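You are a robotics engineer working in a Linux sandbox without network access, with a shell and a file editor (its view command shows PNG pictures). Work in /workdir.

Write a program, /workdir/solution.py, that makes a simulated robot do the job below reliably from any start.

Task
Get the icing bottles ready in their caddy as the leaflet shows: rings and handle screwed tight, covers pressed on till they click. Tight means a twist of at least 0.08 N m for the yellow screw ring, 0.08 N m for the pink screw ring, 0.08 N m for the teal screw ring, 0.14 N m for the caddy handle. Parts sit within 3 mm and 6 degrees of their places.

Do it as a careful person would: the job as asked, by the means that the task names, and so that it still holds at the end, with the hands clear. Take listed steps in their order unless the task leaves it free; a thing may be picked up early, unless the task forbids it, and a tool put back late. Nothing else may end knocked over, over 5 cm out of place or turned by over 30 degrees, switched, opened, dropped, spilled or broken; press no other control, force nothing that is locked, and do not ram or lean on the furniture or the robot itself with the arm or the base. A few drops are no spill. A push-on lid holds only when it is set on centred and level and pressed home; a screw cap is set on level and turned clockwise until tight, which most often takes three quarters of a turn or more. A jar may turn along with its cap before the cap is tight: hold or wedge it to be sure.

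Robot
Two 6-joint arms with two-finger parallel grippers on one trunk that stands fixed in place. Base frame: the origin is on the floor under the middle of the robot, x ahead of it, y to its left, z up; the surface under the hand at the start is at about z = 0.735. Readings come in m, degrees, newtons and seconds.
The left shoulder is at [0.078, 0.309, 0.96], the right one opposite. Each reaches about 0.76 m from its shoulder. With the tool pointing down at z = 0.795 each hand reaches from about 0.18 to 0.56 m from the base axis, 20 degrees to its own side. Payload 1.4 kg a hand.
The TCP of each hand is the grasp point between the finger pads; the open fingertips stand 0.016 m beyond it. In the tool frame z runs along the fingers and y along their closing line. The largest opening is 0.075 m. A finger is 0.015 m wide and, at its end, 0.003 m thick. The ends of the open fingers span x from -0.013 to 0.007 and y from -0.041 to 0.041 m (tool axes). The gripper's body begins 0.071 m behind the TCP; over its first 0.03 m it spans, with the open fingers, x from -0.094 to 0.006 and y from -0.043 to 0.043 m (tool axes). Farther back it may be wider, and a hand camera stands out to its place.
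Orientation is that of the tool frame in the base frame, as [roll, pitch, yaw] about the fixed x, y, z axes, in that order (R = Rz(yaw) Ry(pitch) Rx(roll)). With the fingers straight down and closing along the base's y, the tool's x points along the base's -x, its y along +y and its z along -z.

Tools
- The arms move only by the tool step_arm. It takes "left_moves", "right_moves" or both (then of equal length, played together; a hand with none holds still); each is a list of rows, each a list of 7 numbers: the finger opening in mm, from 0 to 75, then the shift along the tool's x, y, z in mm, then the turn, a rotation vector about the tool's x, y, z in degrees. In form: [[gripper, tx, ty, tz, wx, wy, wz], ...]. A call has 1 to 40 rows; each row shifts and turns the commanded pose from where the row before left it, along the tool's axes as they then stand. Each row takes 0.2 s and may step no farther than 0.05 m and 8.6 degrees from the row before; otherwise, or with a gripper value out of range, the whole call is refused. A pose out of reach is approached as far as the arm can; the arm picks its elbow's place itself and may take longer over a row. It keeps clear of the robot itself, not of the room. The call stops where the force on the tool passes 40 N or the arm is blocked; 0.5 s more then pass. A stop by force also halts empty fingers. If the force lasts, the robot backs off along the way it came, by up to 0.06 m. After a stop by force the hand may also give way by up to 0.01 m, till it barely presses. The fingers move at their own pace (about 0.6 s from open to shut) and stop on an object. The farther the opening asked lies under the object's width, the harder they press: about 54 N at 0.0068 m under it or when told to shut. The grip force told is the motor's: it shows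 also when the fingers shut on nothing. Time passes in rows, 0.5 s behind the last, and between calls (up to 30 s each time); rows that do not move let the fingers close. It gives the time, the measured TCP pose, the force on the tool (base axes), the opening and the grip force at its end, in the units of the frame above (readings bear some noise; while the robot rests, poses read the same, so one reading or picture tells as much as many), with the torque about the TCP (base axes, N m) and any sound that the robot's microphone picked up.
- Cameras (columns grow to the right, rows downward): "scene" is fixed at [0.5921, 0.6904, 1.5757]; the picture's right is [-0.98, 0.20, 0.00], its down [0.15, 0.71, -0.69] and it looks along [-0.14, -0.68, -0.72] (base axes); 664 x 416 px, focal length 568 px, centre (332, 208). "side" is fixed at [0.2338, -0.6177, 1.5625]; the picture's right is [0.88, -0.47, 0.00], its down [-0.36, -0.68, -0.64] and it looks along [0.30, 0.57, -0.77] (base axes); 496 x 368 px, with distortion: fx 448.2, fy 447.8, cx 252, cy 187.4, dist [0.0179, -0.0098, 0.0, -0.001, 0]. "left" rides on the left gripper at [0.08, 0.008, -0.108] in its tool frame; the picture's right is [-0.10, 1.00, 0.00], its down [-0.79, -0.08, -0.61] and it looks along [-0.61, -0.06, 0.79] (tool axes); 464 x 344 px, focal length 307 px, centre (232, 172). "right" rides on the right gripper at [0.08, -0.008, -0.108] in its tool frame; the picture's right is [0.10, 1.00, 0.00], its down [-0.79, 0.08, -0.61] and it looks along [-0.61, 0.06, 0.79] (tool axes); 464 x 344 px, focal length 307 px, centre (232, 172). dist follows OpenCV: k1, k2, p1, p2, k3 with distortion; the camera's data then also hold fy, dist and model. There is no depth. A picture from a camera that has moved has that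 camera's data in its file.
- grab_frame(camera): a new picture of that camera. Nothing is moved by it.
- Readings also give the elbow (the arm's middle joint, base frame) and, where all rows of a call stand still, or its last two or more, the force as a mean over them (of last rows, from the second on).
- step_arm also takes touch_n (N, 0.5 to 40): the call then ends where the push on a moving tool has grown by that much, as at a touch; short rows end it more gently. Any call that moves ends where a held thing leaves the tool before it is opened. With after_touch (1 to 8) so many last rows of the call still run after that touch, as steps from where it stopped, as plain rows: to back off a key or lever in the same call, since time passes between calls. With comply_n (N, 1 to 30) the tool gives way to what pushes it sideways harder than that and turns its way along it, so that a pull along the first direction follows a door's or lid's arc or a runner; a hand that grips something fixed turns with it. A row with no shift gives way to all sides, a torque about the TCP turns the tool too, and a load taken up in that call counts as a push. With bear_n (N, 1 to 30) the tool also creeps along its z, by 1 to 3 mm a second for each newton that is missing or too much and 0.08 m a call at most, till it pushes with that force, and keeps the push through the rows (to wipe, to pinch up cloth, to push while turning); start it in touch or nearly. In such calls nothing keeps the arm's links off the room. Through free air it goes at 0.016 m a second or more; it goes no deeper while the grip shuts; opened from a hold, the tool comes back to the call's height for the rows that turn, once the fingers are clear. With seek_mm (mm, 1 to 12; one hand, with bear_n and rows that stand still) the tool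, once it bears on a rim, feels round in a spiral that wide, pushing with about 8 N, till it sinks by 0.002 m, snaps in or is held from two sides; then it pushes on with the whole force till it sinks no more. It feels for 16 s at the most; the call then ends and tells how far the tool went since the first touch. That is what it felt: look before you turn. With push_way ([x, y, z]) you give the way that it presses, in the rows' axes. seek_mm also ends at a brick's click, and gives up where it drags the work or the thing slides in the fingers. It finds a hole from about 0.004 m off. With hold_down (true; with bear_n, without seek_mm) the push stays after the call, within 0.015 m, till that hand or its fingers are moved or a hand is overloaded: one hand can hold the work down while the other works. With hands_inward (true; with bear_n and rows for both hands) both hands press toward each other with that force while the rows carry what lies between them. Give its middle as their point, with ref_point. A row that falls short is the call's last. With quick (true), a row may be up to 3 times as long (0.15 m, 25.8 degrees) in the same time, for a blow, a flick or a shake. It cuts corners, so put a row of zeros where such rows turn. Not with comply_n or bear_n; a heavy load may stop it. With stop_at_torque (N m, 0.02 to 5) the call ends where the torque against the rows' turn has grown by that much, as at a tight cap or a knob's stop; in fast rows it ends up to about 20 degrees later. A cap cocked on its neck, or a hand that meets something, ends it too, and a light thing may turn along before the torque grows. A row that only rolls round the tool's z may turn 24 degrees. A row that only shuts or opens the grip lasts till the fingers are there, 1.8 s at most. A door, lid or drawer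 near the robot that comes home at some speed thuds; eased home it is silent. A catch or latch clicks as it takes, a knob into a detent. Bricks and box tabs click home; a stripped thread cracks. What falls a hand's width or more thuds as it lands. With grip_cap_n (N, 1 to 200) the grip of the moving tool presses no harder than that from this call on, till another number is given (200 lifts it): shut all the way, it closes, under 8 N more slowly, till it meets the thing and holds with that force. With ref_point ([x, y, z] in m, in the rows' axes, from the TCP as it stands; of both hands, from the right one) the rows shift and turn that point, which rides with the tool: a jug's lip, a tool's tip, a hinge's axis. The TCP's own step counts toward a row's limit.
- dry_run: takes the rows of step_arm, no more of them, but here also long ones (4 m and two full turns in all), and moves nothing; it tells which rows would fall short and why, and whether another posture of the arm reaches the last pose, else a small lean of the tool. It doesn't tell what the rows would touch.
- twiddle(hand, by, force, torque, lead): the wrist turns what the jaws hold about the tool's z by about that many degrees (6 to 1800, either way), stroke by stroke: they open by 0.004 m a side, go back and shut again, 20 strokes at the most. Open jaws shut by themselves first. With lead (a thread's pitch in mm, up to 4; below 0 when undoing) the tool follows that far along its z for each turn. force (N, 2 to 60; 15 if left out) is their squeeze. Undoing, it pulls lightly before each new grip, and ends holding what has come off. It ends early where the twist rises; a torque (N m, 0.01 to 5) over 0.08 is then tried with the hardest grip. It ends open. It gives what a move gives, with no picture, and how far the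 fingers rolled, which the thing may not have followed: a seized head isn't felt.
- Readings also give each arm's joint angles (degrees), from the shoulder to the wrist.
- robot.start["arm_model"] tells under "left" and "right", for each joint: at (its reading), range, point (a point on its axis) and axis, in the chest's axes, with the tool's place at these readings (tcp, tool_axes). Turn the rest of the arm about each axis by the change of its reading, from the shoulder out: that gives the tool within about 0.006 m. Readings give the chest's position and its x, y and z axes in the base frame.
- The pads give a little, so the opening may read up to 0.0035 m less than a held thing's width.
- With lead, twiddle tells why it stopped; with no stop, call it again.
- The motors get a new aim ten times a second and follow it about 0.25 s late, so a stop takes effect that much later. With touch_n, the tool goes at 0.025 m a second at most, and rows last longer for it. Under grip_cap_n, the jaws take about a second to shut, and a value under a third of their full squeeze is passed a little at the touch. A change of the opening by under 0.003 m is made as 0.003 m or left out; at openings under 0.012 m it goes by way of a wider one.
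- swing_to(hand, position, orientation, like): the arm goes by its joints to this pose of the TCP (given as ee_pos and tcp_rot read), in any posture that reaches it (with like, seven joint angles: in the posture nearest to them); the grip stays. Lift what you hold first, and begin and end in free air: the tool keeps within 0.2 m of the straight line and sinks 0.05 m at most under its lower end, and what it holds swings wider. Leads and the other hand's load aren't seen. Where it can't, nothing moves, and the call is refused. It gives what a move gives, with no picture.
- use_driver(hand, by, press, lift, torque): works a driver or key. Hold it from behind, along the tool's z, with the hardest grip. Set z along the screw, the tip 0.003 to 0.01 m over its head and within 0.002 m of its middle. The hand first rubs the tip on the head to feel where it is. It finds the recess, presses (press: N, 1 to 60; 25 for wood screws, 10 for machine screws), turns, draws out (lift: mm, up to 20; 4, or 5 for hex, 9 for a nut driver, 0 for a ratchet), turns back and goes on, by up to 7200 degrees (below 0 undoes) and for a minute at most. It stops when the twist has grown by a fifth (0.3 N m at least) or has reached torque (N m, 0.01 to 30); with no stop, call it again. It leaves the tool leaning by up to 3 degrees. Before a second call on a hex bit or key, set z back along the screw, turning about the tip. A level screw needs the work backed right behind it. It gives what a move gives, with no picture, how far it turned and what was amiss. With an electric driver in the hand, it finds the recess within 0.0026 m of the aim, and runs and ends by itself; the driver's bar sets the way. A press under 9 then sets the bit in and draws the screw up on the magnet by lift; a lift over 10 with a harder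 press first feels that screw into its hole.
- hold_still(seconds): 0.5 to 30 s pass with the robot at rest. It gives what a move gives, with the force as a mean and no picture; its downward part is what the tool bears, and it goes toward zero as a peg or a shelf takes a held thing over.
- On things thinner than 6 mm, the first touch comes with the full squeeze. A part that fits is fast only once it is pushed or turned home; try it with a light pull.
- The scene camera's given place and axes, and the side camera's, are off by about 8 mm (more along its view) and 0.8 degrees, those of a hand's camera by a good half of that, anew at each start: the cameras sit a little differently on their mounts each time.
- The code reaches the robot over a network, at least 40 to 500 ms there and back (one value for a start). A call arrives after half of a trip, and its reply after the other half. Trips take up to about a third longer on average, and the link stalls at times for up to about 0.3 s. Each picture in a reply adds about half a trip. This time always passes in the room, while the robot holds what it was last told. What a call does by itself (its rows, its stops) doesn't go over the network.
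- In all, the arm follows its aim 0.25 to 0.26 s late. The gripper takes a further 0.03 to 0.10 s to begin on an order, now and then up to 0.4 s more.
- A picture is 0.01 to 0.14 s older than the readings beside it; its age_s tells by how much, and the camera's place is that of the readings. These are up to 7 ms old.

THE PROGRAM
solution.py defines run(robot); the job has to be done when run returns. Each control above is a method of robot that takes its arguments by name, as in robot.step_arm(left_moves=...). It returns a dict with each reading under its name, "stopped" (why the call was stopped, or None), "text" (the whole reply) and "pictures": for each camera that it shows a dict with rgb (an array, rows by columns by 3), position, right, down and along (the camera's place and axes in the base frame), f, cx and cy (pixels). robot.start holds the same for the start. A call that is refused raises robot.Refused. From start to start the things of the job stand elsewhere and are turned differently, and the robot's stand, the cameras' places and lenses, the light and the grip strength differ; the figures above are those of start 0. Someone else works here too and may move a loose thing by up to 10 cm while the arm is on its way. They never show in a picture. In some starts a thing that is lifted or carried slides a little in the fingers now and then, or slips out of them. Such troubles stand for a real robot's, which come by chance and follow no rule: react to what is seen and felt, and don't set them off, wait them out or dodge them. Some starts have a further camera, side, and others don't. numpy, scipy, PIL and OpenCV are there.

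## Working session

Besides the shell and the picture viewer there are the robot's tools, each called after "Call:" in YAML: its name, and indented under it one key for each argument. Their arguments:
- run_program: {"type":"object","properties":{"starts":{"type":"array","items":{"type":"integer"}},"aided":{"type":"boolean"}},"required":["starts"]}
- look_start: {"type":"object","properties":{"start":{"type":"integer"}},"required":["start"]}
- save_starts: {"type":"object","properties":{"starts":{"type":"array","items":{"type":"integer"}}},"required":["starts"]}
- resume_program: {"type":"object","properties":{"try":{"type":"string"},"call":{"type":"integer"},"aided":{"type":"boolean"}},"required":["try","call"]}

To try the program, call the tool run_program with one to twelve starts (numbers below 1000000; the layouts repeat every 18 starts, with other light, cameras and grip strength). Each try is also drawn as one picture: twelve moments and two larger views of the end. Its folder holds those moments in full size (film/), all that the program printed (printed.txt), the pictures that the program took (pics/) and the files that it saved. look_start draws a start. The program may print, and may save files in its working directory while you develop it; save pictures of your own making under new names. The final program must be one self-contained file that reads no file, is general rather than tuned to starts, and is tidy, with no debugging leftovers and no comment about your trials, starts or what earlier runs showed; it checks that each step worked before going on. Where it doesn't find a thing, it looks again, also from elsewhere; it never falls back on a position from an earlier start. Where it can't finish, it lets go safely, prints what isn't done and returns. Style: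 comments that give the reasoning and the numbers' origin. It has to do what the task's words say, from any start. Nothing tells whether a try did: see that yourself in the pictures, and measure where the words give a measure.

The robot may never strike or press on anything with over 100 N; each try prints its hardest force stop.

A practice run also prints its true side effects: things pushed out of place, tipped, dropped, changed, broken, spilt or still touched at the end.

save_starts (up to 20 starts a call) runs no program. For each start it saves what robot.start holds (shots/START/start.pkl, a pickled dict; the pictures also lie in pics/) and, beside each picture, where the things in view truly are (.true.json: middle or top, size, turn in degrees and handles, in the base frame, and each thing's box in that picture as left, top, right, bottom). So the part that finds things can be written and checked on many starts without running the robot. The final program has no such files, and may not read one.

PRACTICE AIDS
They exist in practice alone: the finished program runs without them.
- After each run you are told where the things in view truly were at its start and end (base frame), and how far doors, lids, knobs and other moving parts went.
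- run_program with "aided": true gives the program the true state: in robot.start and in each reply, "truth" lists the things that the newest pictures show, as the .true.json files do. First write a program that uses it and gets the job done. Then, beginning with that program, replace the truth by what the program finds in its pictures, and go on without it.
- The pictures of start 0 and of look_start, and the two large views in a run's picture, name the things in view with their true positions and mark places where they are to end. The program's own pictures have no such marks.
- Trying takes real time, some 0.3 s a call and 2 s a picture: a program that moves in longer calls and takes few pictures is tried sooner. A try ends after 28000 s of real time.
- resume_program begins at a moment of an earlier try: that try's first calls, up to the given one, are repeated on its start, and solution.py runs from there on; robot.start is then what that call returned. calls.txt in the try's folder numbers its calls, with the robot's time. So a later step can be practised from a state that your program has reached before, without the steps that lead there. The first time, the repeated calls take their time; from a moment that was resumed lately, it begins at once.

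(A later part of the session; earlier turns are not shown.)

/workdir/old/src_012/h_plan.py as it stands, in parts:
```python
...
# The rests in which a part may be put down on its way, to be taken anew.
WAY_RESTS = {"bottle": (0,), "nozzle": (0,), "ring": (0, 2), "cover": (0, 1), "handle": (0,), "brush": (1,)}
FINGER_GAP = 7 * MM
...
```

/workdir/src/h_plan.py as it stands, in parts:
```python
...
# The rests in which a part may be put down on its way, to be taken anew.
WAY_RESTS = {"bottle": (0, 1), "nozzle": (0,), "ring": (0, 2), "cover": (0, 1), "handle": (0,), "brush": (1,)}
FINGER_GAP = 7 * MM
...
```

```bash
cd /workdir && cat src/i_work.py
```

```text
# ---------------------------------------------------------------- looking at the work

class Lost(Trouble):
    """A part isn't where it was believed to be."""

    def __init__(self, part):
        super().__init__(f"the {part.name} is not where it was")
        self.part = part


# An outline that is in its right place is mostly borne out by 0.25 to 0.7; on the bare table by under 0.1.
BORNE_OUT, REFUTED = 0.17, 0.09


def examine(room, pictures, parts, reaches=(12, 8, 5, 3, 2)):
    """Fit parts to pictures. Returns for each how well its outline is borne out, 0 to 1; 0.2 if it is out of sight."""
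    pairs = [(pic, part) for part in parts for pic in pictures]
    support = fit(pairs, room.bodies, reaches)
    say_fit(room, pairs, support)
    points = np.reshape([(s.sum(), len(s)) for s in support], (len(parts), -1, 2)).sum(1)
    return dict(zip(parts, (points[:, 0] + 2) / (points[:, 1] + 10)))


def loosen(arm):
    """Let fits slide and swivel the held part between the pads, from where it is now."""
    arm.load.parent.expect((2.5, 0.3, 2.5), (0.7, 2.5, 0.7))


def find_in_hand(room, arm, pictures, setting=()):
    """Find how the held part sits between the pads, after fitting the hand and the parts of the setting round it.

    It may have slid by more than the edges on it are apart, so its fit is started from several poses.
    """
    part, grip, bodies = arm.load, arm.load.parent, room.bodies
    if arm.width < arm.load_width - 5 * MM:
        raise Lost(part)
    if setting:
        arm.tool.sigma[:3] = 1.5 * MM
        fit([(pic, body) for body in (arm.tool, *setting) for pic in pictures], bodies, (12, 8, 5, 3, 2))
    lever = norm(apply(part.local, part.balls[:, :3])).max() + 0.02
    across, along, swivel = np.eye(6)[[0, 2, 4]] * np.array([[MM], [MM], [MM / lever]])
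    steps = [k * way for way in (across, along, swivel) for k in (-8, -4, 4, 8)] + [0 * swivel, -12 * swivel, 12 * swivel]
    for scale in (1, 2.5):
        start, tries = grip.local, []
        with held_fast(pic.frame.parent for pic in pictures):
            for step in steps:
                grip.local = start @ nudge(scale * step)
                support = np.concatenate(fit([(pic, part) for pic in pictures], bodies, (8, 5, 3, 2)))
                # Chance edges bear an outline out by about 0.12. Slips are rare, but of any size.
                tries.append(((support - 0.12).sum() - 2 * np.log1p((grip.offset() / grip.sigma) ** 2 / 4).sum(), grip.local))
        grip.local = max(tries, key=lambda entry: entry[0])[1]
        if (np.abs(grip.offset()) > 1.5 * grip.sigma).any():
            loosen(arm)
        support = examine(room, pictures, [part, arm.tool, *setting], (3, 2))
        if support[part] > BORNE_OUT:
            break
    say('  in hand', step_of(inv(shift(*PADS)) @ grip.local) / U6, 'width %.1f' % (arm.width / MM), '%.2f' % support[part])
    return support


def clear_route(room, arm, q):
    """The legs of a way to a posture that keeps clear of the other arm, or None."""
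    if np.abs(q - arm.q).max() < 2 * DEG:
        return []
    try:
        return room.route(arm, q, shy=True)
    except Trouble:
        return None


def lookouts(room, arm, seat, points, postures, count):
    """One or two postures in which the other hand's camera sees both sides of a part, at some points on its axis.

    They keep clear of the arm in the given postures, and look across the line of sight of its camera and of each other.
    """
    other, target = arm.partner, points.mean(0)
    other.opening = FULL_OPENING
    q, eyes = room.views(other, target, 120, np.arange(0.18, 0.56, 0.03))
    moves = 0.4 * np.abs(q - other.q).max(1) + 0.7
    seen = apply(inv(other.T @ other.camera.local), target)
    if other.width > 0.07 and (np.abs(seen[:2] * 307 - np.array([0, -45]) * seen[Z]) < 45 * seen[Z]).all():
        q, eyes, moves = np.vstack([q, other.q]), np.vstack([eyes, apply(other.T, other.camera.local[:3, 3])]), np.r_[moves, 0]
    distance, way = norm(eyes - target), unit(eyes - target)
    sides = points[:, None, None] + np.array([-1, 1])[:, None, None] * unit(np.cross(way, UP)) * seat.part.spans[0, 2]
    hiders = [part for part in room.parts[1:] if part not in [seat.part] + seat.stack] + [arm.tool]
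    shown = unhidden(np.broadcast_to(eyes, sides.shape).reshape(-1, 3), sides.reshape(-1, 3), hiders, 2 * MM).reshape(-1, len(q))
    line = np.concatenate([target + way[:, None] * np.arange(0.035, 0.2, 0.012)[:, None], np.zeros((len(q), 14, 1))], 2)
    behind_arm = ramp(-gap_between(line, arm_balls(arm.chain, arm.q)), -0.015, 0.005)
    # The hand's own camera doesn't see the handle's foot, so there its direction doesn't matter.
    own = unit(apply(arm.T, arm.camera.local[:3, 3]) - target) * (seat.part.kind != "handle")
    cost = (distance / 0.1 + 3 * (way @ own) ** 2 + 6 * (way[:, Z] - 0.4) ** 2 + 6 * (1 - shown.mean(0)) + 4 * behind_arm
            + moves + other.aversion(q))
    busy, sectors, best = bulk_of(arm, postures).reshape(-1, 4), np.round(bearing(way) / (10 * DEG)), []
    for sector in np.unique(sectors):
        rows = np.nonzero(sectors == sector)[0]
        best += islice((k for k in rows[np.argsort(cost[rows])][:60] if gap_between(busy, bulk_of(other, q[k])) > ARM_GAP + 6 * MM), 1)
    choices = [(count * cost[k] + 12 * (count - 1), [k]) for k in best]
    if count > 1:
        choices += [(cost[i] + cost[k] + 0.6 / (math.sin(bearing(way[i]) - bearing(way[k])) ** 2 + 0.01), [i, k])
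                    for i, k in combinations(best, 2)]
    barred = set()
    for _, chosen in sorted(choices):
        if barred.isdisjoint(chosen):
            barred.update(k for k in chosen if clear_route(room, other, q[k]) is None)
        if barred.isdisjoint(chosen):
            for k in chosen: say('  watch d %.2f angle %.0f az %.0f elev %.0f shown %.2f arm %.1f cost %.1f' % (distance[k], np.arccos(way[k] @ own) / DEG, bearing(way[k]) / DEG, np.arcsin(way[k, Z]) / DEG, shown[:, k].mean(), behind_arm[k], cost[k]))
            return q[chosen]
    raise Trouble("the other hand found no place to watch from")


def look_at_seat(room, arm, seat, views):
    """Fit a part that is at or over its seat, and what bears the seat, to pictures from both hands. Returns its support."""
    other, caddy, pictures = arm.partner, room.parts[0], []
    for q in in_order(other, views):
        legs = clear_route(room, other, q)
        if legs:
            room.follow(other, legs)
        if legs is not None:
            pictures.append(other.snap())
    pictures.append(arm.snap())
    caddy.parent.expect((1, 1, 0.2), (0, 0, 0.6))
    setting = [caddy] + seat.stack
    support = find_in_hand(room, arm, pictures, setting) if arm.load else examine(room, pictures, [seat.part] + setting)
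    if support[caddy] < REFUTED:
        raise Lost(caddy)
    return support[seat.part]


def borne_by(part, base):
    """Whether a part is the base or sits on it, directly or by way of others."""
    return part is base or isinstance(part, Frame) and borne_by(part.parent, base)


def find_again(room, part):
    """Look for a part near where it last was, then all over the table, in any way that it may rest."""
    last = part.middle
    riders = [other for other in room.parts if borne_by(other, part)]
    others = [other for other in room.parts if other not in riders and all(other is not arm.load for arm in room.arms)]
    # Until it is found it may stand anywhere within the 10 cm by which things get moved.
    room.doubts = [(*last[:2], *last[:2], 0.1 + part.width / 2, top_of(riders))]
    pictures = []
    for low, high, count in ((last - 0.13, last + 0.13, 4), (last - 0.16, last + 0.16, 4), ((0.2, -0.5), (0.79, 0.51), 14)):
        pictures += look_over(room, cells_in(low, high, 0.03), count, [pic.eye for pic in pictures])
        with held_fast(pic.frame.parent for pic in pictures):
            found = candidates(pictures, part.kind, part.colour, others, range(len(RESTS[part.kind])))
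        say('  find', part.name, [('%.2f' % s, p.rest, p.middle / MM) for s, p in found[:3]], tstr(room.arms[0].robot, part))
        # What the map has as a fixture isn't it, and a find far off has to be a clear one.
        found = [(score - 0.15 * ramp(norm(find.middle - last), 0.15, 0.3), find) for score, find in found
                 if part.kind == "brush" or gap_to_posts(np.r_[find.middle[:2], TABLE_Z, 0][None], room.fixtures) > 0]
        score, find = max(found, key=lambda entry: entry[0], default=(0, None))
        if score > ENOUGH[part.kind]:
            room.doubts, part.fresh, spot = [], True, find.parent.local
            if part.kind == "caddy":
                # With bottles in it the caddy looks much the same after a third of a turn.
                angle = bearing((inv(part.parent.local) @ spot)[:3, X])
                spot = spot @ turn(Z, wrap(angle, 120 * DEG) - angle)
            return part.lay(spot, find.rest)
    raise Trouble(f"the {part.name} was not found again")


# ---------------------------------------------------------------- taking and leaving parts

# The grip (N) for carrying and for setting in. Small round parts creep out of a hard grip, so it is kept light until they
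# have to be steered against something. The handle is carried by its end, which takes the hardest.
SQUEEZE = {"bottle": (30, 30), "nozzle": (12, 20), "ring": (12, 25), "cover": (12, 25), "handle": (50, 50), "brush": (12, 25)}


def above(arm, T, distance):
    return raised(arm.chain, arm.chain.ik(T), T[Z, 3] + distance)


def rise(arm, distance):
    path = raised(arm.chain, arm.q, arm.T[Z, 3] + distance)
    return len(path) > 1 and arm.drive(paced(arm.chain, path, 0.5))


def top_of(parts):
    return max(post[5] for part in parts for post in part.posts)


def reach_for(room, arm, part, tool, width, stack=()):
    """Bring the open fingers round a part from above, correcting the aim by pictures. Returns the aim in the part's frame."""
    hold = inv(part.T) @ tool
    arm.opening = min(width + 2 * FINGER_GAP, FULL_OPENING)
    clear = top_of([part, *stack]) - TABLE_Z - height(carried(tool, finger_balls(arm.opening)))
    path = above(arm, tool, clear + 0.018)
    room.make_way(arm, path)
    room.travel(arm, path[-1])
    part.shade()
    # The aim is put right while the fingertips are still over the part, and once more when they are beside it.
    for look, level in enumerate((max(clear + 3 * MM, 8 * MM), 8 * MM, None)):
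        if part.rest is not None:
            part.parent.expect((2, 2, 0.3), part.parent.sigma[3:] / DEG)
        support = examine(room, [arm.snap()], [part, *stack], (6, 4, 2) if look else (12, 8, 5, 3, 2))[part]
        # What was found only just now, or sits in the caddy, gets the benefit of the doubt.
        if support < (REFUTED if look or part.rest is None or part.fresh else BORNE_OUT):
            raise Lost(part)
        if level and not arm.go(shift(0, 0, level) @ part.T @ hold, 0.4, learn=True) and arm.stopped:
            raise Trouble(f"the hand was stopped on its way to the {part.name}: {arm.reply['stopped']}")
    part.fresh = False
    # The shoulder now and then sticks or jumps by some millimetres; what it did wrong is allowed for the next time.
    for slack in np.array([3.2, 3.8, 4.5]) * MM:
        arm.line_up(part.T @ hold, PADS, 1.2 * MM)
        arm.drop(shift(0, 0, -MM) @ part.T @ hold, PADS, learn=True)
        miss = apply(part.T @ hold, PADS) - apply(arm.T, PADS)
        say('  at', miss / MM, arm.force)
        if norm(miss[:2]) < slack + MM and abs(miss[Z]) < (8 * MM if part.kind == "bottle" else slack):
            return hold
    raise Trouble(f"the fingers did not get round the {part.name}")


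def grip(arm, width, squeeze):
    """Shut the fingers, and tell whether they met something of this width. The pads give by up to 3.5 mm."""
    arm.set_fingers(0, grip_cap_n=squeeze)
    if squeeze > 24 or abs(arm.width - width + MM) > 2 * MM: say('  grip width %.1f of %.1f force %.1f' % (arm.width / MM, width / MM, arm.reply[arm.hand + '_grip_force']))
    return abs(arm.width - width + MM) < 3.5 * MM


def pick_up(room, seat, plan):
    arm, part = plan.arm, seat.part
    say('pick', part.name, arm.hand, 'lean %.0f cost %.1f rest %s' % (np.arccos(-plan.tool[Z, Z]) / DEG, plan.cost, plan.rest))
    hold = reach_for(room, arm, part, plan.tool, plan.width, seat.stack if part.rest is None else [])
    if not grip(arm, plan.width, SQUEEZE[part.kind][0]):
        raise Lost(part)
    # The pads centre the part and square it up; it keeps only its offset in their plane.
    pads = shift(*PADS)
    offset = step_of(inv(arm.T @ pads) @ part.T @ hold @ pads) * (1, 0, 1, 0, 1, 0)
    part.attach(Frame(pads @ nudge(offset), arm.tool), inv(pads) @ plan.in_hand)
    arm.load, arm.load_width = part, arm.width
    loosen(arm)
    rise(arm, 0.05)
    find_in_hand(room, arm, [arm.snap()])


def open_fingers(arm):
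    arm.set_fingers(min(FULL_OPENING, arm.width + 2 * FINGER_GAP))


def withdraw(arm, parts):
    rise(arm, top_of(parts) - arm.T[Z, 3] + 0.035)


def put_down(room, arm, plan):
    part = arm.load
    room.travel(arm, above(arm, plan.tool, 0.018)[-1])
    find_in_hand(room, arm, [arm.snap()])
    goal = plan.then @ inv(arm.in_hand)
    arm.go([shift(0, 0, 6 * MM) @ goal, shift(0, 0, -3 * MM) @ goal], 0.15)
    say('  put down', step_of(part.T @ inv(plan.then))[3:] / DEG, (part.T - plan.then)[:3, 3] / MM, arm.force)
    lies = RESTS[part.kind][plan.rest][0][X, Z] > 0.5
    part.lay(shift(*part.T[:2, 3], TABLE_Z) @ turn(Z, bearing(part.T[:3, Z if lies else X])), plan.rest)
    arm.load = None
    open_fingers(arm)
    withdraw(arm, [part])
    if examine(room, [arm.snap()], [part])[part] < REFUTED:
        raise Lost(part)


def fetch(room, seat):
    """Take a part, by way of the table if need be, until it is held in a way that suits its seat."""
    for _ in range(10):
        plan = Plan(room, seat.part, seat)
        if not plan.arm.load:
            pick_up(room, seat, plan)
        elif plan.rest is None:
            return plan
        else:
            put_down(room, plan.arm, plan)
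    raise Trouble(f"the {seat.part.name} could not be turned into a fitting grip")


# ---------------------------------------------------------------- setting a part into its seat

# Where to aim (mm, ahead and to the left of the hand) on each try, in case the pictures are off in the same way each time.
AIMS = [(0, 0), (0, 0), (-1.5, 0), (1.5, 0), (0, 1.5), (0, -1.5)]


def lead_in(room, arm, seat, planned, heading):
    """The tilted pose relative to the upright one, and the slide toward the wall, in the direction that suits the arm."""
    if seat.part.kind not in LEAD_IN:
        return np.eye(4), np.eye(4)
    leads, slides = seat.leads(planned)
    widths, posts = np.full(len(leads), arm.width), room.posts([seat.part] + seat.stack)
    as_held, as_planned = (pose_costs(arm, seat.T @ shift(0, 0, seat.rim) @ leads @ hold, widths, posts, 0.015)
                           for hold in (inv(arm.in_hand), planned))
    # On meeting something a leaning hand gives way forward, which helps a slide that goes forward too.
    forward = (turn(Z, -heading) @ slides)[:, X, 3] * (seat.part.kind != "bottle")
    best = (np.minimum(as_held, as_planned + 10) - 300 * forward).argmin()
    say('  lead', best, as_held, as_planned)
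    return leads[best], slides[best]


def hover(room, arm, seat, entry, views):
    """Set the held part just above the entry pose, as seen from several sides."""
    for last in (False, False, False, True):
        look_at_seat(room, arm, seat, views)
        off = step_of(inv(entry.T) @ arm.load.T)
        say('  over', off / U6)
        if last or norm(off[:2]) < 3 * MM and 3 * MM < off[Z] < 12 * MM and norm(off[3:]) < 1.5 * DEG:
            return
        arm.go(shift(0, 0, 7 * MM) @ entry.T @ inv(arm.in_hand), 0.3, learn=True)


def enter(room, arm, seat, aim, lead, slide, views):
    """Lower the part from where it hovers. Returns whether it got past the rim and down."""
    part, from_part = arm.load, inv(arm.in_hand)

    def tool(level, pose=np.eye(4)):
        return seat.T @ aim @ shift(0, 0, level) @ pose @ from_part

    if seat.depth > seat.rim:
        # The nozzle's cone leads the way.
        arm.go(tool(seat.rim + 6 * MM), 0.15, learn=True)
    elif part.kind != "bottle":
        foot = arm.in_hand[:3, 3]
        ok = arm.line_up(tool(seat.rim - MM, lead), foot, 0.5 * MM)
        arm.drop(tool(seat.rim - 3 * MM, lead), foot)
        say('  dropped', ok, step_of(inv(seat.T @ shift(0, 0, seat.rim) @ lead) @ part.T) / U6, arm.force, tstr(arm.robot, part, True))
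    if part.kind in LEAD_IN:
        if part.kind == "bottle":
            arm.go([tool(seat.rim + 2 * MM, lead), tool(seat.rim - 4 * MM, lead)], 0.1)
        arm.go([tool(seat.rim - 5 * MM, slide @ slide @ lead), tool(max(seat.rim - 11 * MM, -MM), slide)], 0.15)
        say('  slid', step_of(inv(seat.T) @ part.T) / U6, arm.force, tstr(arm.robot, part, True))
        if (part.T - seat.T)[Z, 3] > seat.rim - 1.5 * MM:
            return False
    arm.go(tool(-2 * MM), 0.1)
    arm.press(3)
    say('  entered', step_of(inv(seat.T) @ part.T) / U6, arm.force, tstr(arm.robot, part, True))
    loosen(arm)
    look_at_seat(room, arm, seat, views)
    off = step_of(inv(seat.T) @ part.T)
    say('  seen', off / U6)
    return off[Z] < {"ring": 6 * MM, "cover": 6 * MM}.get(part.kind, seat.rim * 0.55) and norm(off[:2]) < 7 * MM


def insert(room, seat, plan):
    """Carry the held part to its seat and set it in. The fingers stay shut."""
    arm, part = plan.arm, seat.part
    seat.local = seat.local @ turn(Z, bearing((inv(seat.T) @ plan.then)[:3, X]))
    planned, meant = inv(seat.T) @ plan.tool, seat.T
    heading = bearing(planned[:3, Y]) - math.pi / 2
    lead, slide = lead_in(room, arm, seat, planned, heading)
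    entry = Frame(shift(0, 0, seat.depth) @ lead, seat)
    path = np.vstack([above(arm, plan.tool, seat.depth + 0.06)[::2], above(arm, entry.T @ inv(arm.in_hand), 0.018)])
    room.make_way(arm, path)
    room.travel(arm, path[-1])
    arm.set_fingers(0, grip_cap_n=SQUEEZE[part.kind][1])
    # What has to show is the part's foot and what it goes on. For what the nozzle's cone guides, one view mostly does.
    points = np.vstack([apply(seat.T, UP * seat.depth), apply(part.T, UP * np.array([[2], [8], [16]]) * MM)])
    for attempt, (ahead, left) in enumerate(np.multiply(AIMS, MM)):
        views = lookouts(room, arm, seat, points, path, 1 if seat.depth > seat.rim and not attempt else 2)
        hover(room, arm, seat, entry, views)
        if enter(room, arm, seat, turn(Z, heading) @ shift(ahead, left) @ turn(Z, -heading), lead, slide, views):
            part.attach(seat, np.eye(4), 0.6, (0.7, 0.7, 1.5 * (part.kind == "bottle")))
            arm.load, seat.turned, seat.pushed, seat.fast = None, 0.0, 0.0, not seat.thread and part.kind != "cover"
            return
        say('  NO ENTRY')
        arm.partner.bad_goals += list(views)
        rise(arm, (entry.T - part.T)[Z, 3] + 0.008)
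        loosen(arm)
        # If the caddy gives way, the hand is pushing on something, and another grip is needed.
        if has_slid(arm) or norm((seat.T - meant)[:2, 3]) > 6 * MM:
            break
    raise Trouble(f"the {part.name} did not go in")


# ---------------------------------------------------------------- screwing and pressing

# With this squeeze (N) the pads slip at about 0.3 N m: over twice what is asked, and under the 0.4 N m that turns the caddy.
TWIST_SQUEEZE = {"ring": 15, "handle": 22}
# A running thread reads as up to 0.12 N m, one at its end as 0.2 to 0.4, or as less while the pads creep.
RUNNING, TIGHT = 0.125, 0.16
BIT = 20 * DEG
# A cover clicks at 20 to 25 N.
PRESSES = (22, 26, 30, 34)


def regrip(room, seat):
    """Put open fingers round a part in its seat, where the hand can turn it farthest with ease. Returns arm, hold and angle."""
    part = seat.part
    along, width, pad = GRIPS[part.kind][0]
    headings, options = np.arange(180, -180, -5) * DEG, []
    posts, grip_point = room.posts([part] + seat.stack), apply(part.T, UP * along * MM)
    for arm in room.arms:
        for lean in np.arange(0, 61, 5) * DEG:
            tools = shift(*grip_point) @ leaning(headings, lean) @ shift(*np.multiply(pad, -MM))
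            cost = pose_costs(arm, tools, np.full(len(tools), width * MM), posts, 0.02)
            for steps in (6, 10, 14, 18, 24, 30) if seat.thread else (1,):
                worst = np.lib.stride_tricks.sliding_window_view(cost, steps + 1).max(1)
                options.append((worst.min() + 30 / steps, arm, tools[worst.argmin()], steps * 5 * DEG))
    cost, arm, tool, angle = min(options, key=lambda option: option[0])
    say('  regrip', arm.hand, 'lean %.0f angle %.0f cost %.1f' % (np.arccos(-tool[Z, Z]) / DEG, angle / DEG, cost))
    if np.isinf(cost):
        raise Trouble(f"no way was found to grip the {part.name} in its place")
    room.make_way(arm, arm.chain.ik(about(part, np.linspace(0, angle, 8)) @ tool))
    return arm, reach_for(room, arm, part, tool, width * MM, seat.stack), angle


def stroke(arm, seat, angle):
    """Turn the gripped part by an angle, or until it is tight. Near the thread's end it goes in short bits.

    It counts as tight once the hand has gone on for two such bits against a hard twist. Pads that slip creep off
    the part, so the stroke ends when they begin to.
    """
    part, start, done, creeping = seat.part, arm.T, 0.0, False
    while done < angle - DEG and not seat.fast and not creeping:
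        bit = min(angle - done, BIT if seat.pushed else max(BIT, seat.thread - 2 * BIT - seat.turned))
        turns = about(part, np.linspace(done, done + bit, 2 + int(bit / (5 * DEG)))[1:])
        goals = shift(0, 0, (arm.T - start)[Z, 3]) @ turns @ start
        if not arm.go(goals, 0.8, bear=2):
            raise Trouble(f"turning the {part.name} was stopped: {arm.reply['stopped']}")
        done, seat.turned = done + bit, seat.turned + bit
        part.local = part.prior = shift(*part.local[:2, 3], -seat.travel * min(1, seat.turned / seat.thread))
        # The twist shows in the wrist's torque, and in how far the soft wrist trails: 0.15 N m a degree.
        trail = step_of(arm.T @ inv(goals[-1]))[5]
        twist = (arm.reply[arm.hand + "_wrist_torque"][Z] + 0.15 * trail / DEG) / 2
        say('   turn %.0f trail %.1f M %.2f twist %.2f' % (seat.turned / DEG, trail / DEG, arm.reply[arm.hand + "_wrist_torque"][Z], twist), (goals[-1] - arm.T)[:3, 3] / MM, tstr(arm.robot, part, True), tstr(arm.robot, seat.parent, True)[-17:], arm.reply.get('heard') or '')
        creeping = (seat.pushed or twist > RUNNING) and norm((goals[-1] - arm.T)[:2, 3]) > 2.7 * MM
        seat.pushed = seat.pushed + min(bit, BIT) if twist > TIGHT or creeping else seat.pushed * (twist > RUNNING)
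        seat.fast = seat.pushed > 1.7 * BIT
    arm.drive([arm.q])
    return done


def screw(room, seat):
    part = seat.part
    arm, hold, angle = regrip(room, seat)
    give_up = max(seat.turned, seat.thread) + 400 * DEG
    while not seat.fast:
        if seat.turned > give_up or not grip(arm, GRIPS[part.kind][0][1] * MM, TWIST_SQUEEZE[part.kind]):
            raise Trouble(f"the {part.name} did not come tight")
        done = stroke(arm, seat, angle)
        open_fingers(arm)
        if not seat.fast:
            arm.go(about(part, np.linspace(done, 0, 16)[1:]) @ part.T @ hold, 1.0, learn=True)
    return arm


def press_home(arm, seat, forces):
    """Press the gripped cover down, harder each time, until it clicks. That is done by friction, so with the hardest grip."""
    if not grip(arm, GRIPS["cover"][0][1] * MM, 50):
        return
    start = arm.T
    for force in forces:
        arm.press(force)
        say('   press', force, (arm.T - start)[:3, 3] / MM, step_of(arm.T @ inv(start))[3:] / DEG, tstr(arm.robot, seat.part, True), arm.reply.get('heard'), arm.reply['stopped'])
        seat.fast = any(word in str(arm.reply.get("heard")) for word in ("snap", "click"))
        if seat.fast or arm.stopped:
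            break
        arm.go(shift(0, 0, (arm.T - start)[Z, 3]) @ start, 0.1)
```

```bash
cd /workdir && cat src/e_parts.py && cat w8.py && cat r3.py
```

```text
# ---------------------------------------------------------------- the parts

# Sizes (mm) come from outlines fitted to close pictures. Each part's z runs along its axis, from the face it sits on.
# The leaflet's view from above gives the pockets' colours, with the brush's hole toward -y.
POCKETS = {"pink": (0, 52), "yellow": (-45.03, -26), "teal": (45.03, -26)}
BRUSH_HOLE = (0, -68)
# The caddy is a disc on 3 mm feet; its pockets are 22 mm deep.
CADDY_TOP, POCKET_FLOOR = 30, 8


def shape_of(kind, colour):
    if kind == "caddy":
        return ([Piece(lathe([(94, 3), (94, CADDY_TOP)], 72), "brown"),
                 Piece(lathe([(6.4, CADDY_TOP - 0.3)], 20, BRUSH_HOLE), "dark", UP),
                 Piece(lathe([(3.7, CADDY_TOP), (3.7, 41), (3, 42)], 12), "any")]
                + [Piece(octagons([(22.8, 3.3, CADDY_TOP - 0.3)], at), "any", UP) for at in POCKETS.values()])
    if kind == "bottle":
        return [Piece(octagons([(21, 4.5, 0), (21.9, 4.5, 1), (21.9, 4.5, 73.5), (19.5, 5, 77.5), (14, 4, 81)]), colour),
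                Piece(lathe([(11.9, 81), (11.9, 93.8)], 24), "white"), Piece(lathe([(7.6, 92.5), (7.3, 99), (6.4, 102)], 20), "any")]
    if kind == "nozzle":
        return [Piece(lathe([(10.85, 0), (10.85, 0.8)], 24), "any"), Piece(lathe([(9.1, 0.3), (9, 14), (5.95, 24.5), (2.4, 33.7)], 24), "any")]
    if kind == "ring":
        return [Piece(lathe([(16.2, 0), (16.2, 15.5), (15.6, 16)], 28), colour), Piece(lathe([(9.45, 16)], 20), "any", UP),
                Piece(lathe([(13, 0)], 20), "any", -UP)]
    if kind == "cover":
        return [Piece(lathe([(12.15, 0), (12.15, 13.6), (8.6, 29.4), (6.5, 31)], 24), "white"), Piece(lathe([(10, 0)], 20), "dark", -UP)]
    if kind == "handle":
        return [Piece(lathe([(7.95, 0), (7.95, 19.5), (5.95, 24)], 16), "any"), Piece(lathe([(5.95, 5), (5.95, 150)], 16), "any"),
                Piece(lathe([(9.6, 138.6), (14.9, 143.4), (14.9, 157), (10.7, 163)], 20), "brown")]
    return [Piece(lathe([(5.8, 0), (5.8, 67.4)], 16), "blue"), Piece(lathe([(5.7, 66.5), (5.7, 87.5)], 16), "any"),
            Piece(lathe([(4.8, 86.5), (5.6, 95), (3.2, 105), (1, 110.5)], 16), "any")]


def lying(height, tilt):
    return shift(0, 0, height * MM) @ turn(Y, tilt * DEG)


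# The ways each kind can rest on the table, the usual one first, with the turn about the vertical after which it looks the same.
STANDING = np.eye(4)
RESTS = {
    "caddy": [(STANDING, 360)],
    "bottle": [(STANDING, 90), (lying(22, 90), 360)],
    "nozzle": [(STANDING, 0), (lying(10.7, 98.5), 360)],
    "ring": [(STANDING, 0), (lying(16, 180), 0), (lying(16.2, 90), 360)],
    "cover": [(lying(12.06, 97), 360), (STANDING, 0)],
    "handle": [(lying(7.95, 87.2), 360)],
    "brush": [(shift(0, 0, 5 * MM), 0), (lying(5.8, 90), 360)],
}


def marks_of(kind, colour):
    """Points on a part and what a picture shows there. The first group's patch of colour is what betrays the part."""
    marks = {
        "caddy": [("brown", lathe([(88, CADDY_TOP), (88, 7)], 10)), ("edge", lathe([(6.4, CADDY_TOP)], 6, BRUSH_HOLE)),
                  ("edge", [(x + a, y + b, CADDY_TOP) for x, y in POCKETS.values() for s in (-22.8, 22.8) for t in (-14, 0, 14)
                            for a, b in ((s, t), (t, s))])],
        "bottle": [(colour, octagons([(19.5, 4, 3), (19.5, 4, 70)])), ("white", lathe([(9, 90)], 4))],
        "nozzle": [("grey", lathe([(10, 0.8)], 10)), ("spot", [(0, 0, 33.5)])],
        "ring": [(colour, lathe([(14, 2), (14, 14)], 8))],
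        "cover": [("white", lathe([(9.8, 4), (9.8, 13), (6, 28)], 6))],
        "handle": [("brown", lathe([(11.5, 143), (11.5, 157)], 6)), ("grey", lathe([(3, z) for z in range(4, 135, 16)], 2))],
        "brush": [("blue", lathe([(3, 36), (3, 50), (3, 63)], 4)), ("grey", lathe([(2, 75), (2, 95)], 3))],
    }[kind]
    return [(look, np.array(points, float) * MM) for look, points in marks]


# What each kind weighs (N), from how far it pulls the arm down.
WEIGHTS = {"bottle": 2.0, "handle": 0.8}


class Part(Frame):
    """One thing of the job. Its parent is a spot on the table, the tool that holds it or the part it sits on."""

    def __init__(self, kind, colour=None):
        super().__init__(np.eye(4), None, shape_of(kind, colour))
        self.kind, self.colour, self.marks = kind, colour, marks_of(kind, colour)
        self.name, self.weight, self.rest = f"{colour} {kind}" if colour else kind, WEIGHTS.get(kind, 0), None
        self.fresh = False
        # Each solid piece as a cylinder about the axis: its lower end, upper end and radius.
        self.spans = np.array([(piece.corners[:, Z].min(), piece.corners[:, Z].max(), norm(piece.corners[:, :2]).max())
                               for piece in self.shape if piece.planes is not None])
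        self.length, self.width = self.spans[:, 1].max(), 2 * self.spans[:, 2].max()
        self.balls = np.array([(0, 0, z, radius) for low, high, radius in self.spans
                               for z in np.linspace(low, high, 2 * math.ceil((high - low) / radius / 2) + 1)[1::2]])

    @property
    def middle(self):
        return apply(self.T, UP * self.length / 2)

    @property
    def posts(self):
        T, posts = self.T, []
        for low, high, radius in self.spans:
            a, b = apply(T, UP * low), apply(T, UP * high)
            inset = (b - a) * min(0.5, radius / (high - low) / 2)
            posts.append((*(a + inset)[:2], *(b - inset)[:2], radius, max(a[Z], b[Z]) + radius * norm(T[:2, Z])))
        return posts

    def attach(self, parent, local, mm=0, deg=0):
        self.parent, self.local, self.rest = parent, local, None
        self.shape = [piece for piece in self.shape if piece.look]
        self.expect(mm, deg)

    def shade(self):
        """Near the hand white turns grey or black and shiny blue turns grey, so from now on any edge counts."""
        for piece in self.shape:
            piece.look = "any" if piece.look in ("white", "blue") else piece.look

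    def lay(self, spot, rest, mm=4.0):
        """Let it rest at a spot on the table, where fits may slide it and, unless it is round, turn it."""
        local, period = RESTS[self.kind][rest]
        self.attach(Frame(spot, mm=(mm, mm, 0.3), deg=(0, 0, 2 * mm * (period > 0))), local)
        self.rest = rest
        if self.kind == "brush" and rest == 0:
            # The brush's stand hides its lowest 31 mm.
            self.shape.append(Piece(lathe([(18, -5), (18, 31)], 8), None))
        return self


from r3 import *
pitch=float(sys.argv[1])
for s in sys.argv[2:]:
    room=room_of(s)
    for a in room.arms: a.chain.correct(np.radians([0,0,0,pitch,0,0])-a.chain.zero)
    print(s,pitch,' | '.join(virtual(room)),flush=True)
from r2 import *
import time
def room_of(s,robot=None):
    fs=sorted(glob.glob(f'/workdir/runs/*_start{s}/ck00_*'))
    if fs: room=undump(fs[-1],robot)
    else:
        room,pics=undump(f'/workdir/runs/011_start{s}/survey.pkl',robot); room.doubts=[]; map_table(room,pics); room.margin=0.025
    room.parts=[Part(p.kind,p.colour).lay(p.parent.local,p.rest) for p in room.parts]
    for a,b in zip(room.arms,room.arms[::-1]): a.partner=b; a.goal=None; a.bad_goals=[]; a.sure=True
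    return room
def virtual(room):
    out=[]
    for seat in seats_in_order(room.parts):
        p=seat.part; s=p.kind[:2]+':'; t=time.time()
        try:
            for k in range(4):
                P=Plan(room,p,seat); a=P.arm; lean=lambda T:np.arccos(-T[2,2])/DEG
                if k==0: s+='%.1f '%P.cost
                s+='%s%.0f'%(a.hand[0],lean(P.tool))+('w%.0f'%(P.width/MM) if p.kind in('handle',) or P.width>0.03 and p.kind=='cover' else ''); a.load=p; a.width=P.width; p.attach(Frame(shift(*PADS),Frame(P.tool)),inv(P.tool@shift(*PADS))@p.T)
                P=Plan(room,p,seat); a.load=None; s+='>%.0f'%lean(P.tool)
                if P.rest is None: break
                s+='s%d '%P.rest; p.lay(P.then@inv(RESTS[p.kind][P.rest][0]),P.rest)
        except Trouble as e: s+='FAIL'
        for a in room.arms: a.load=None
        p.attach(seat,np.eye(4)); out.append(s+(' (%.0fs)'%(time.time()-t) if time.time()-t>15 else ''))
    return out
if __name__=='__main__':
  for s in sys.argv[1:]:
    print(s,' | '.join(virtual(room_of(s))[3:]),flush=True)
```

```bash
cd /workdir && cat ed.py && cp -r src old/src_019c && python3 - <<'E'
import re
s=open('src/h_plan.py').read()
s=s.replace('WAY_RESTS = {"bottle": (0, 1),','WAY_RESTS = {"bottle": (0,),')
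open('src/h_plan.py','w').write(s)
E
(time python3 w8.py -4 4) 2>&1 | tail -5 & (time python3 w8.py 0 4) 2>&1 | tail -5; wait
```

```text
def sub(f,*pairs):
    p=f'/workdir/src/{f}.py'; s=open(p).read()
    for a,b in zip(pairs[::2],pairs[1::2]):
        assert s.count(a)==1,(f,s.count(a),a[:80]); s=s.replace(a,b)
    open(p,'w').write(s)
def fn(f,start,end,new):
    """replace from the line that starts with `start` up to (not incl.) the one that starts with `end` (None: end of file)"""
    p=f'/workdir/src/{f}.py'; s=open(p).read(); assert s.count('\n'+start)==1,(f,start,s.count('\n'+start))
    i=s.index('\n'+start)+1; j=len(s) if end is None else s.index('\n'+end,i)+1
    open(p,'w').write(s[:i]+new+s[j:])
4 0.0 bo:3.6 l52>52 | bo:1.6 l28>28 | bo:8.3 r64>64 | no:3.5 r48>48 | no:1.5 l28>28 | no:1.5 r28>28 | ri:4.5 r48>48 | ri:2.6 r40>40 | ri:1.6 r32>32 | co:7.6 r1>1s0 r33>64 (23s) | co:6.1 r3>3s0 r33>64 (16s) | co:10.7 r41w31>7s0 r33>64 (17s) | ha:5.7 l11w30>11s0 l31w30>56 | br:2.0 l32>32

real	1m6.766s
user	1m4.789s
sys	0m0.198s
4 -4.0 bo:4.2 l52>52 | bo:1.8 l32>32 | bo:14.2 r68>68s0 r32>32 | no:3.9 r48>48 | no:1.8 l32>32 | no:1.8 r32>32 | ri:6.2 r52>52 | ri:3.0 r44>44 | ri:1.8 r36>36 | co:9.4 r10>3s0 r33>64 (22s) | co:6.2 r3>3s0 r33>64 (15s) | co:11.5 r44w31>8s0 r33>64 (16s) | ha:5.9 l15w30>15s0 l31w30>56 | br:2.1 l32>32

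real	1m9.700s
user	1m8.941s
sys	0m0.518s
```

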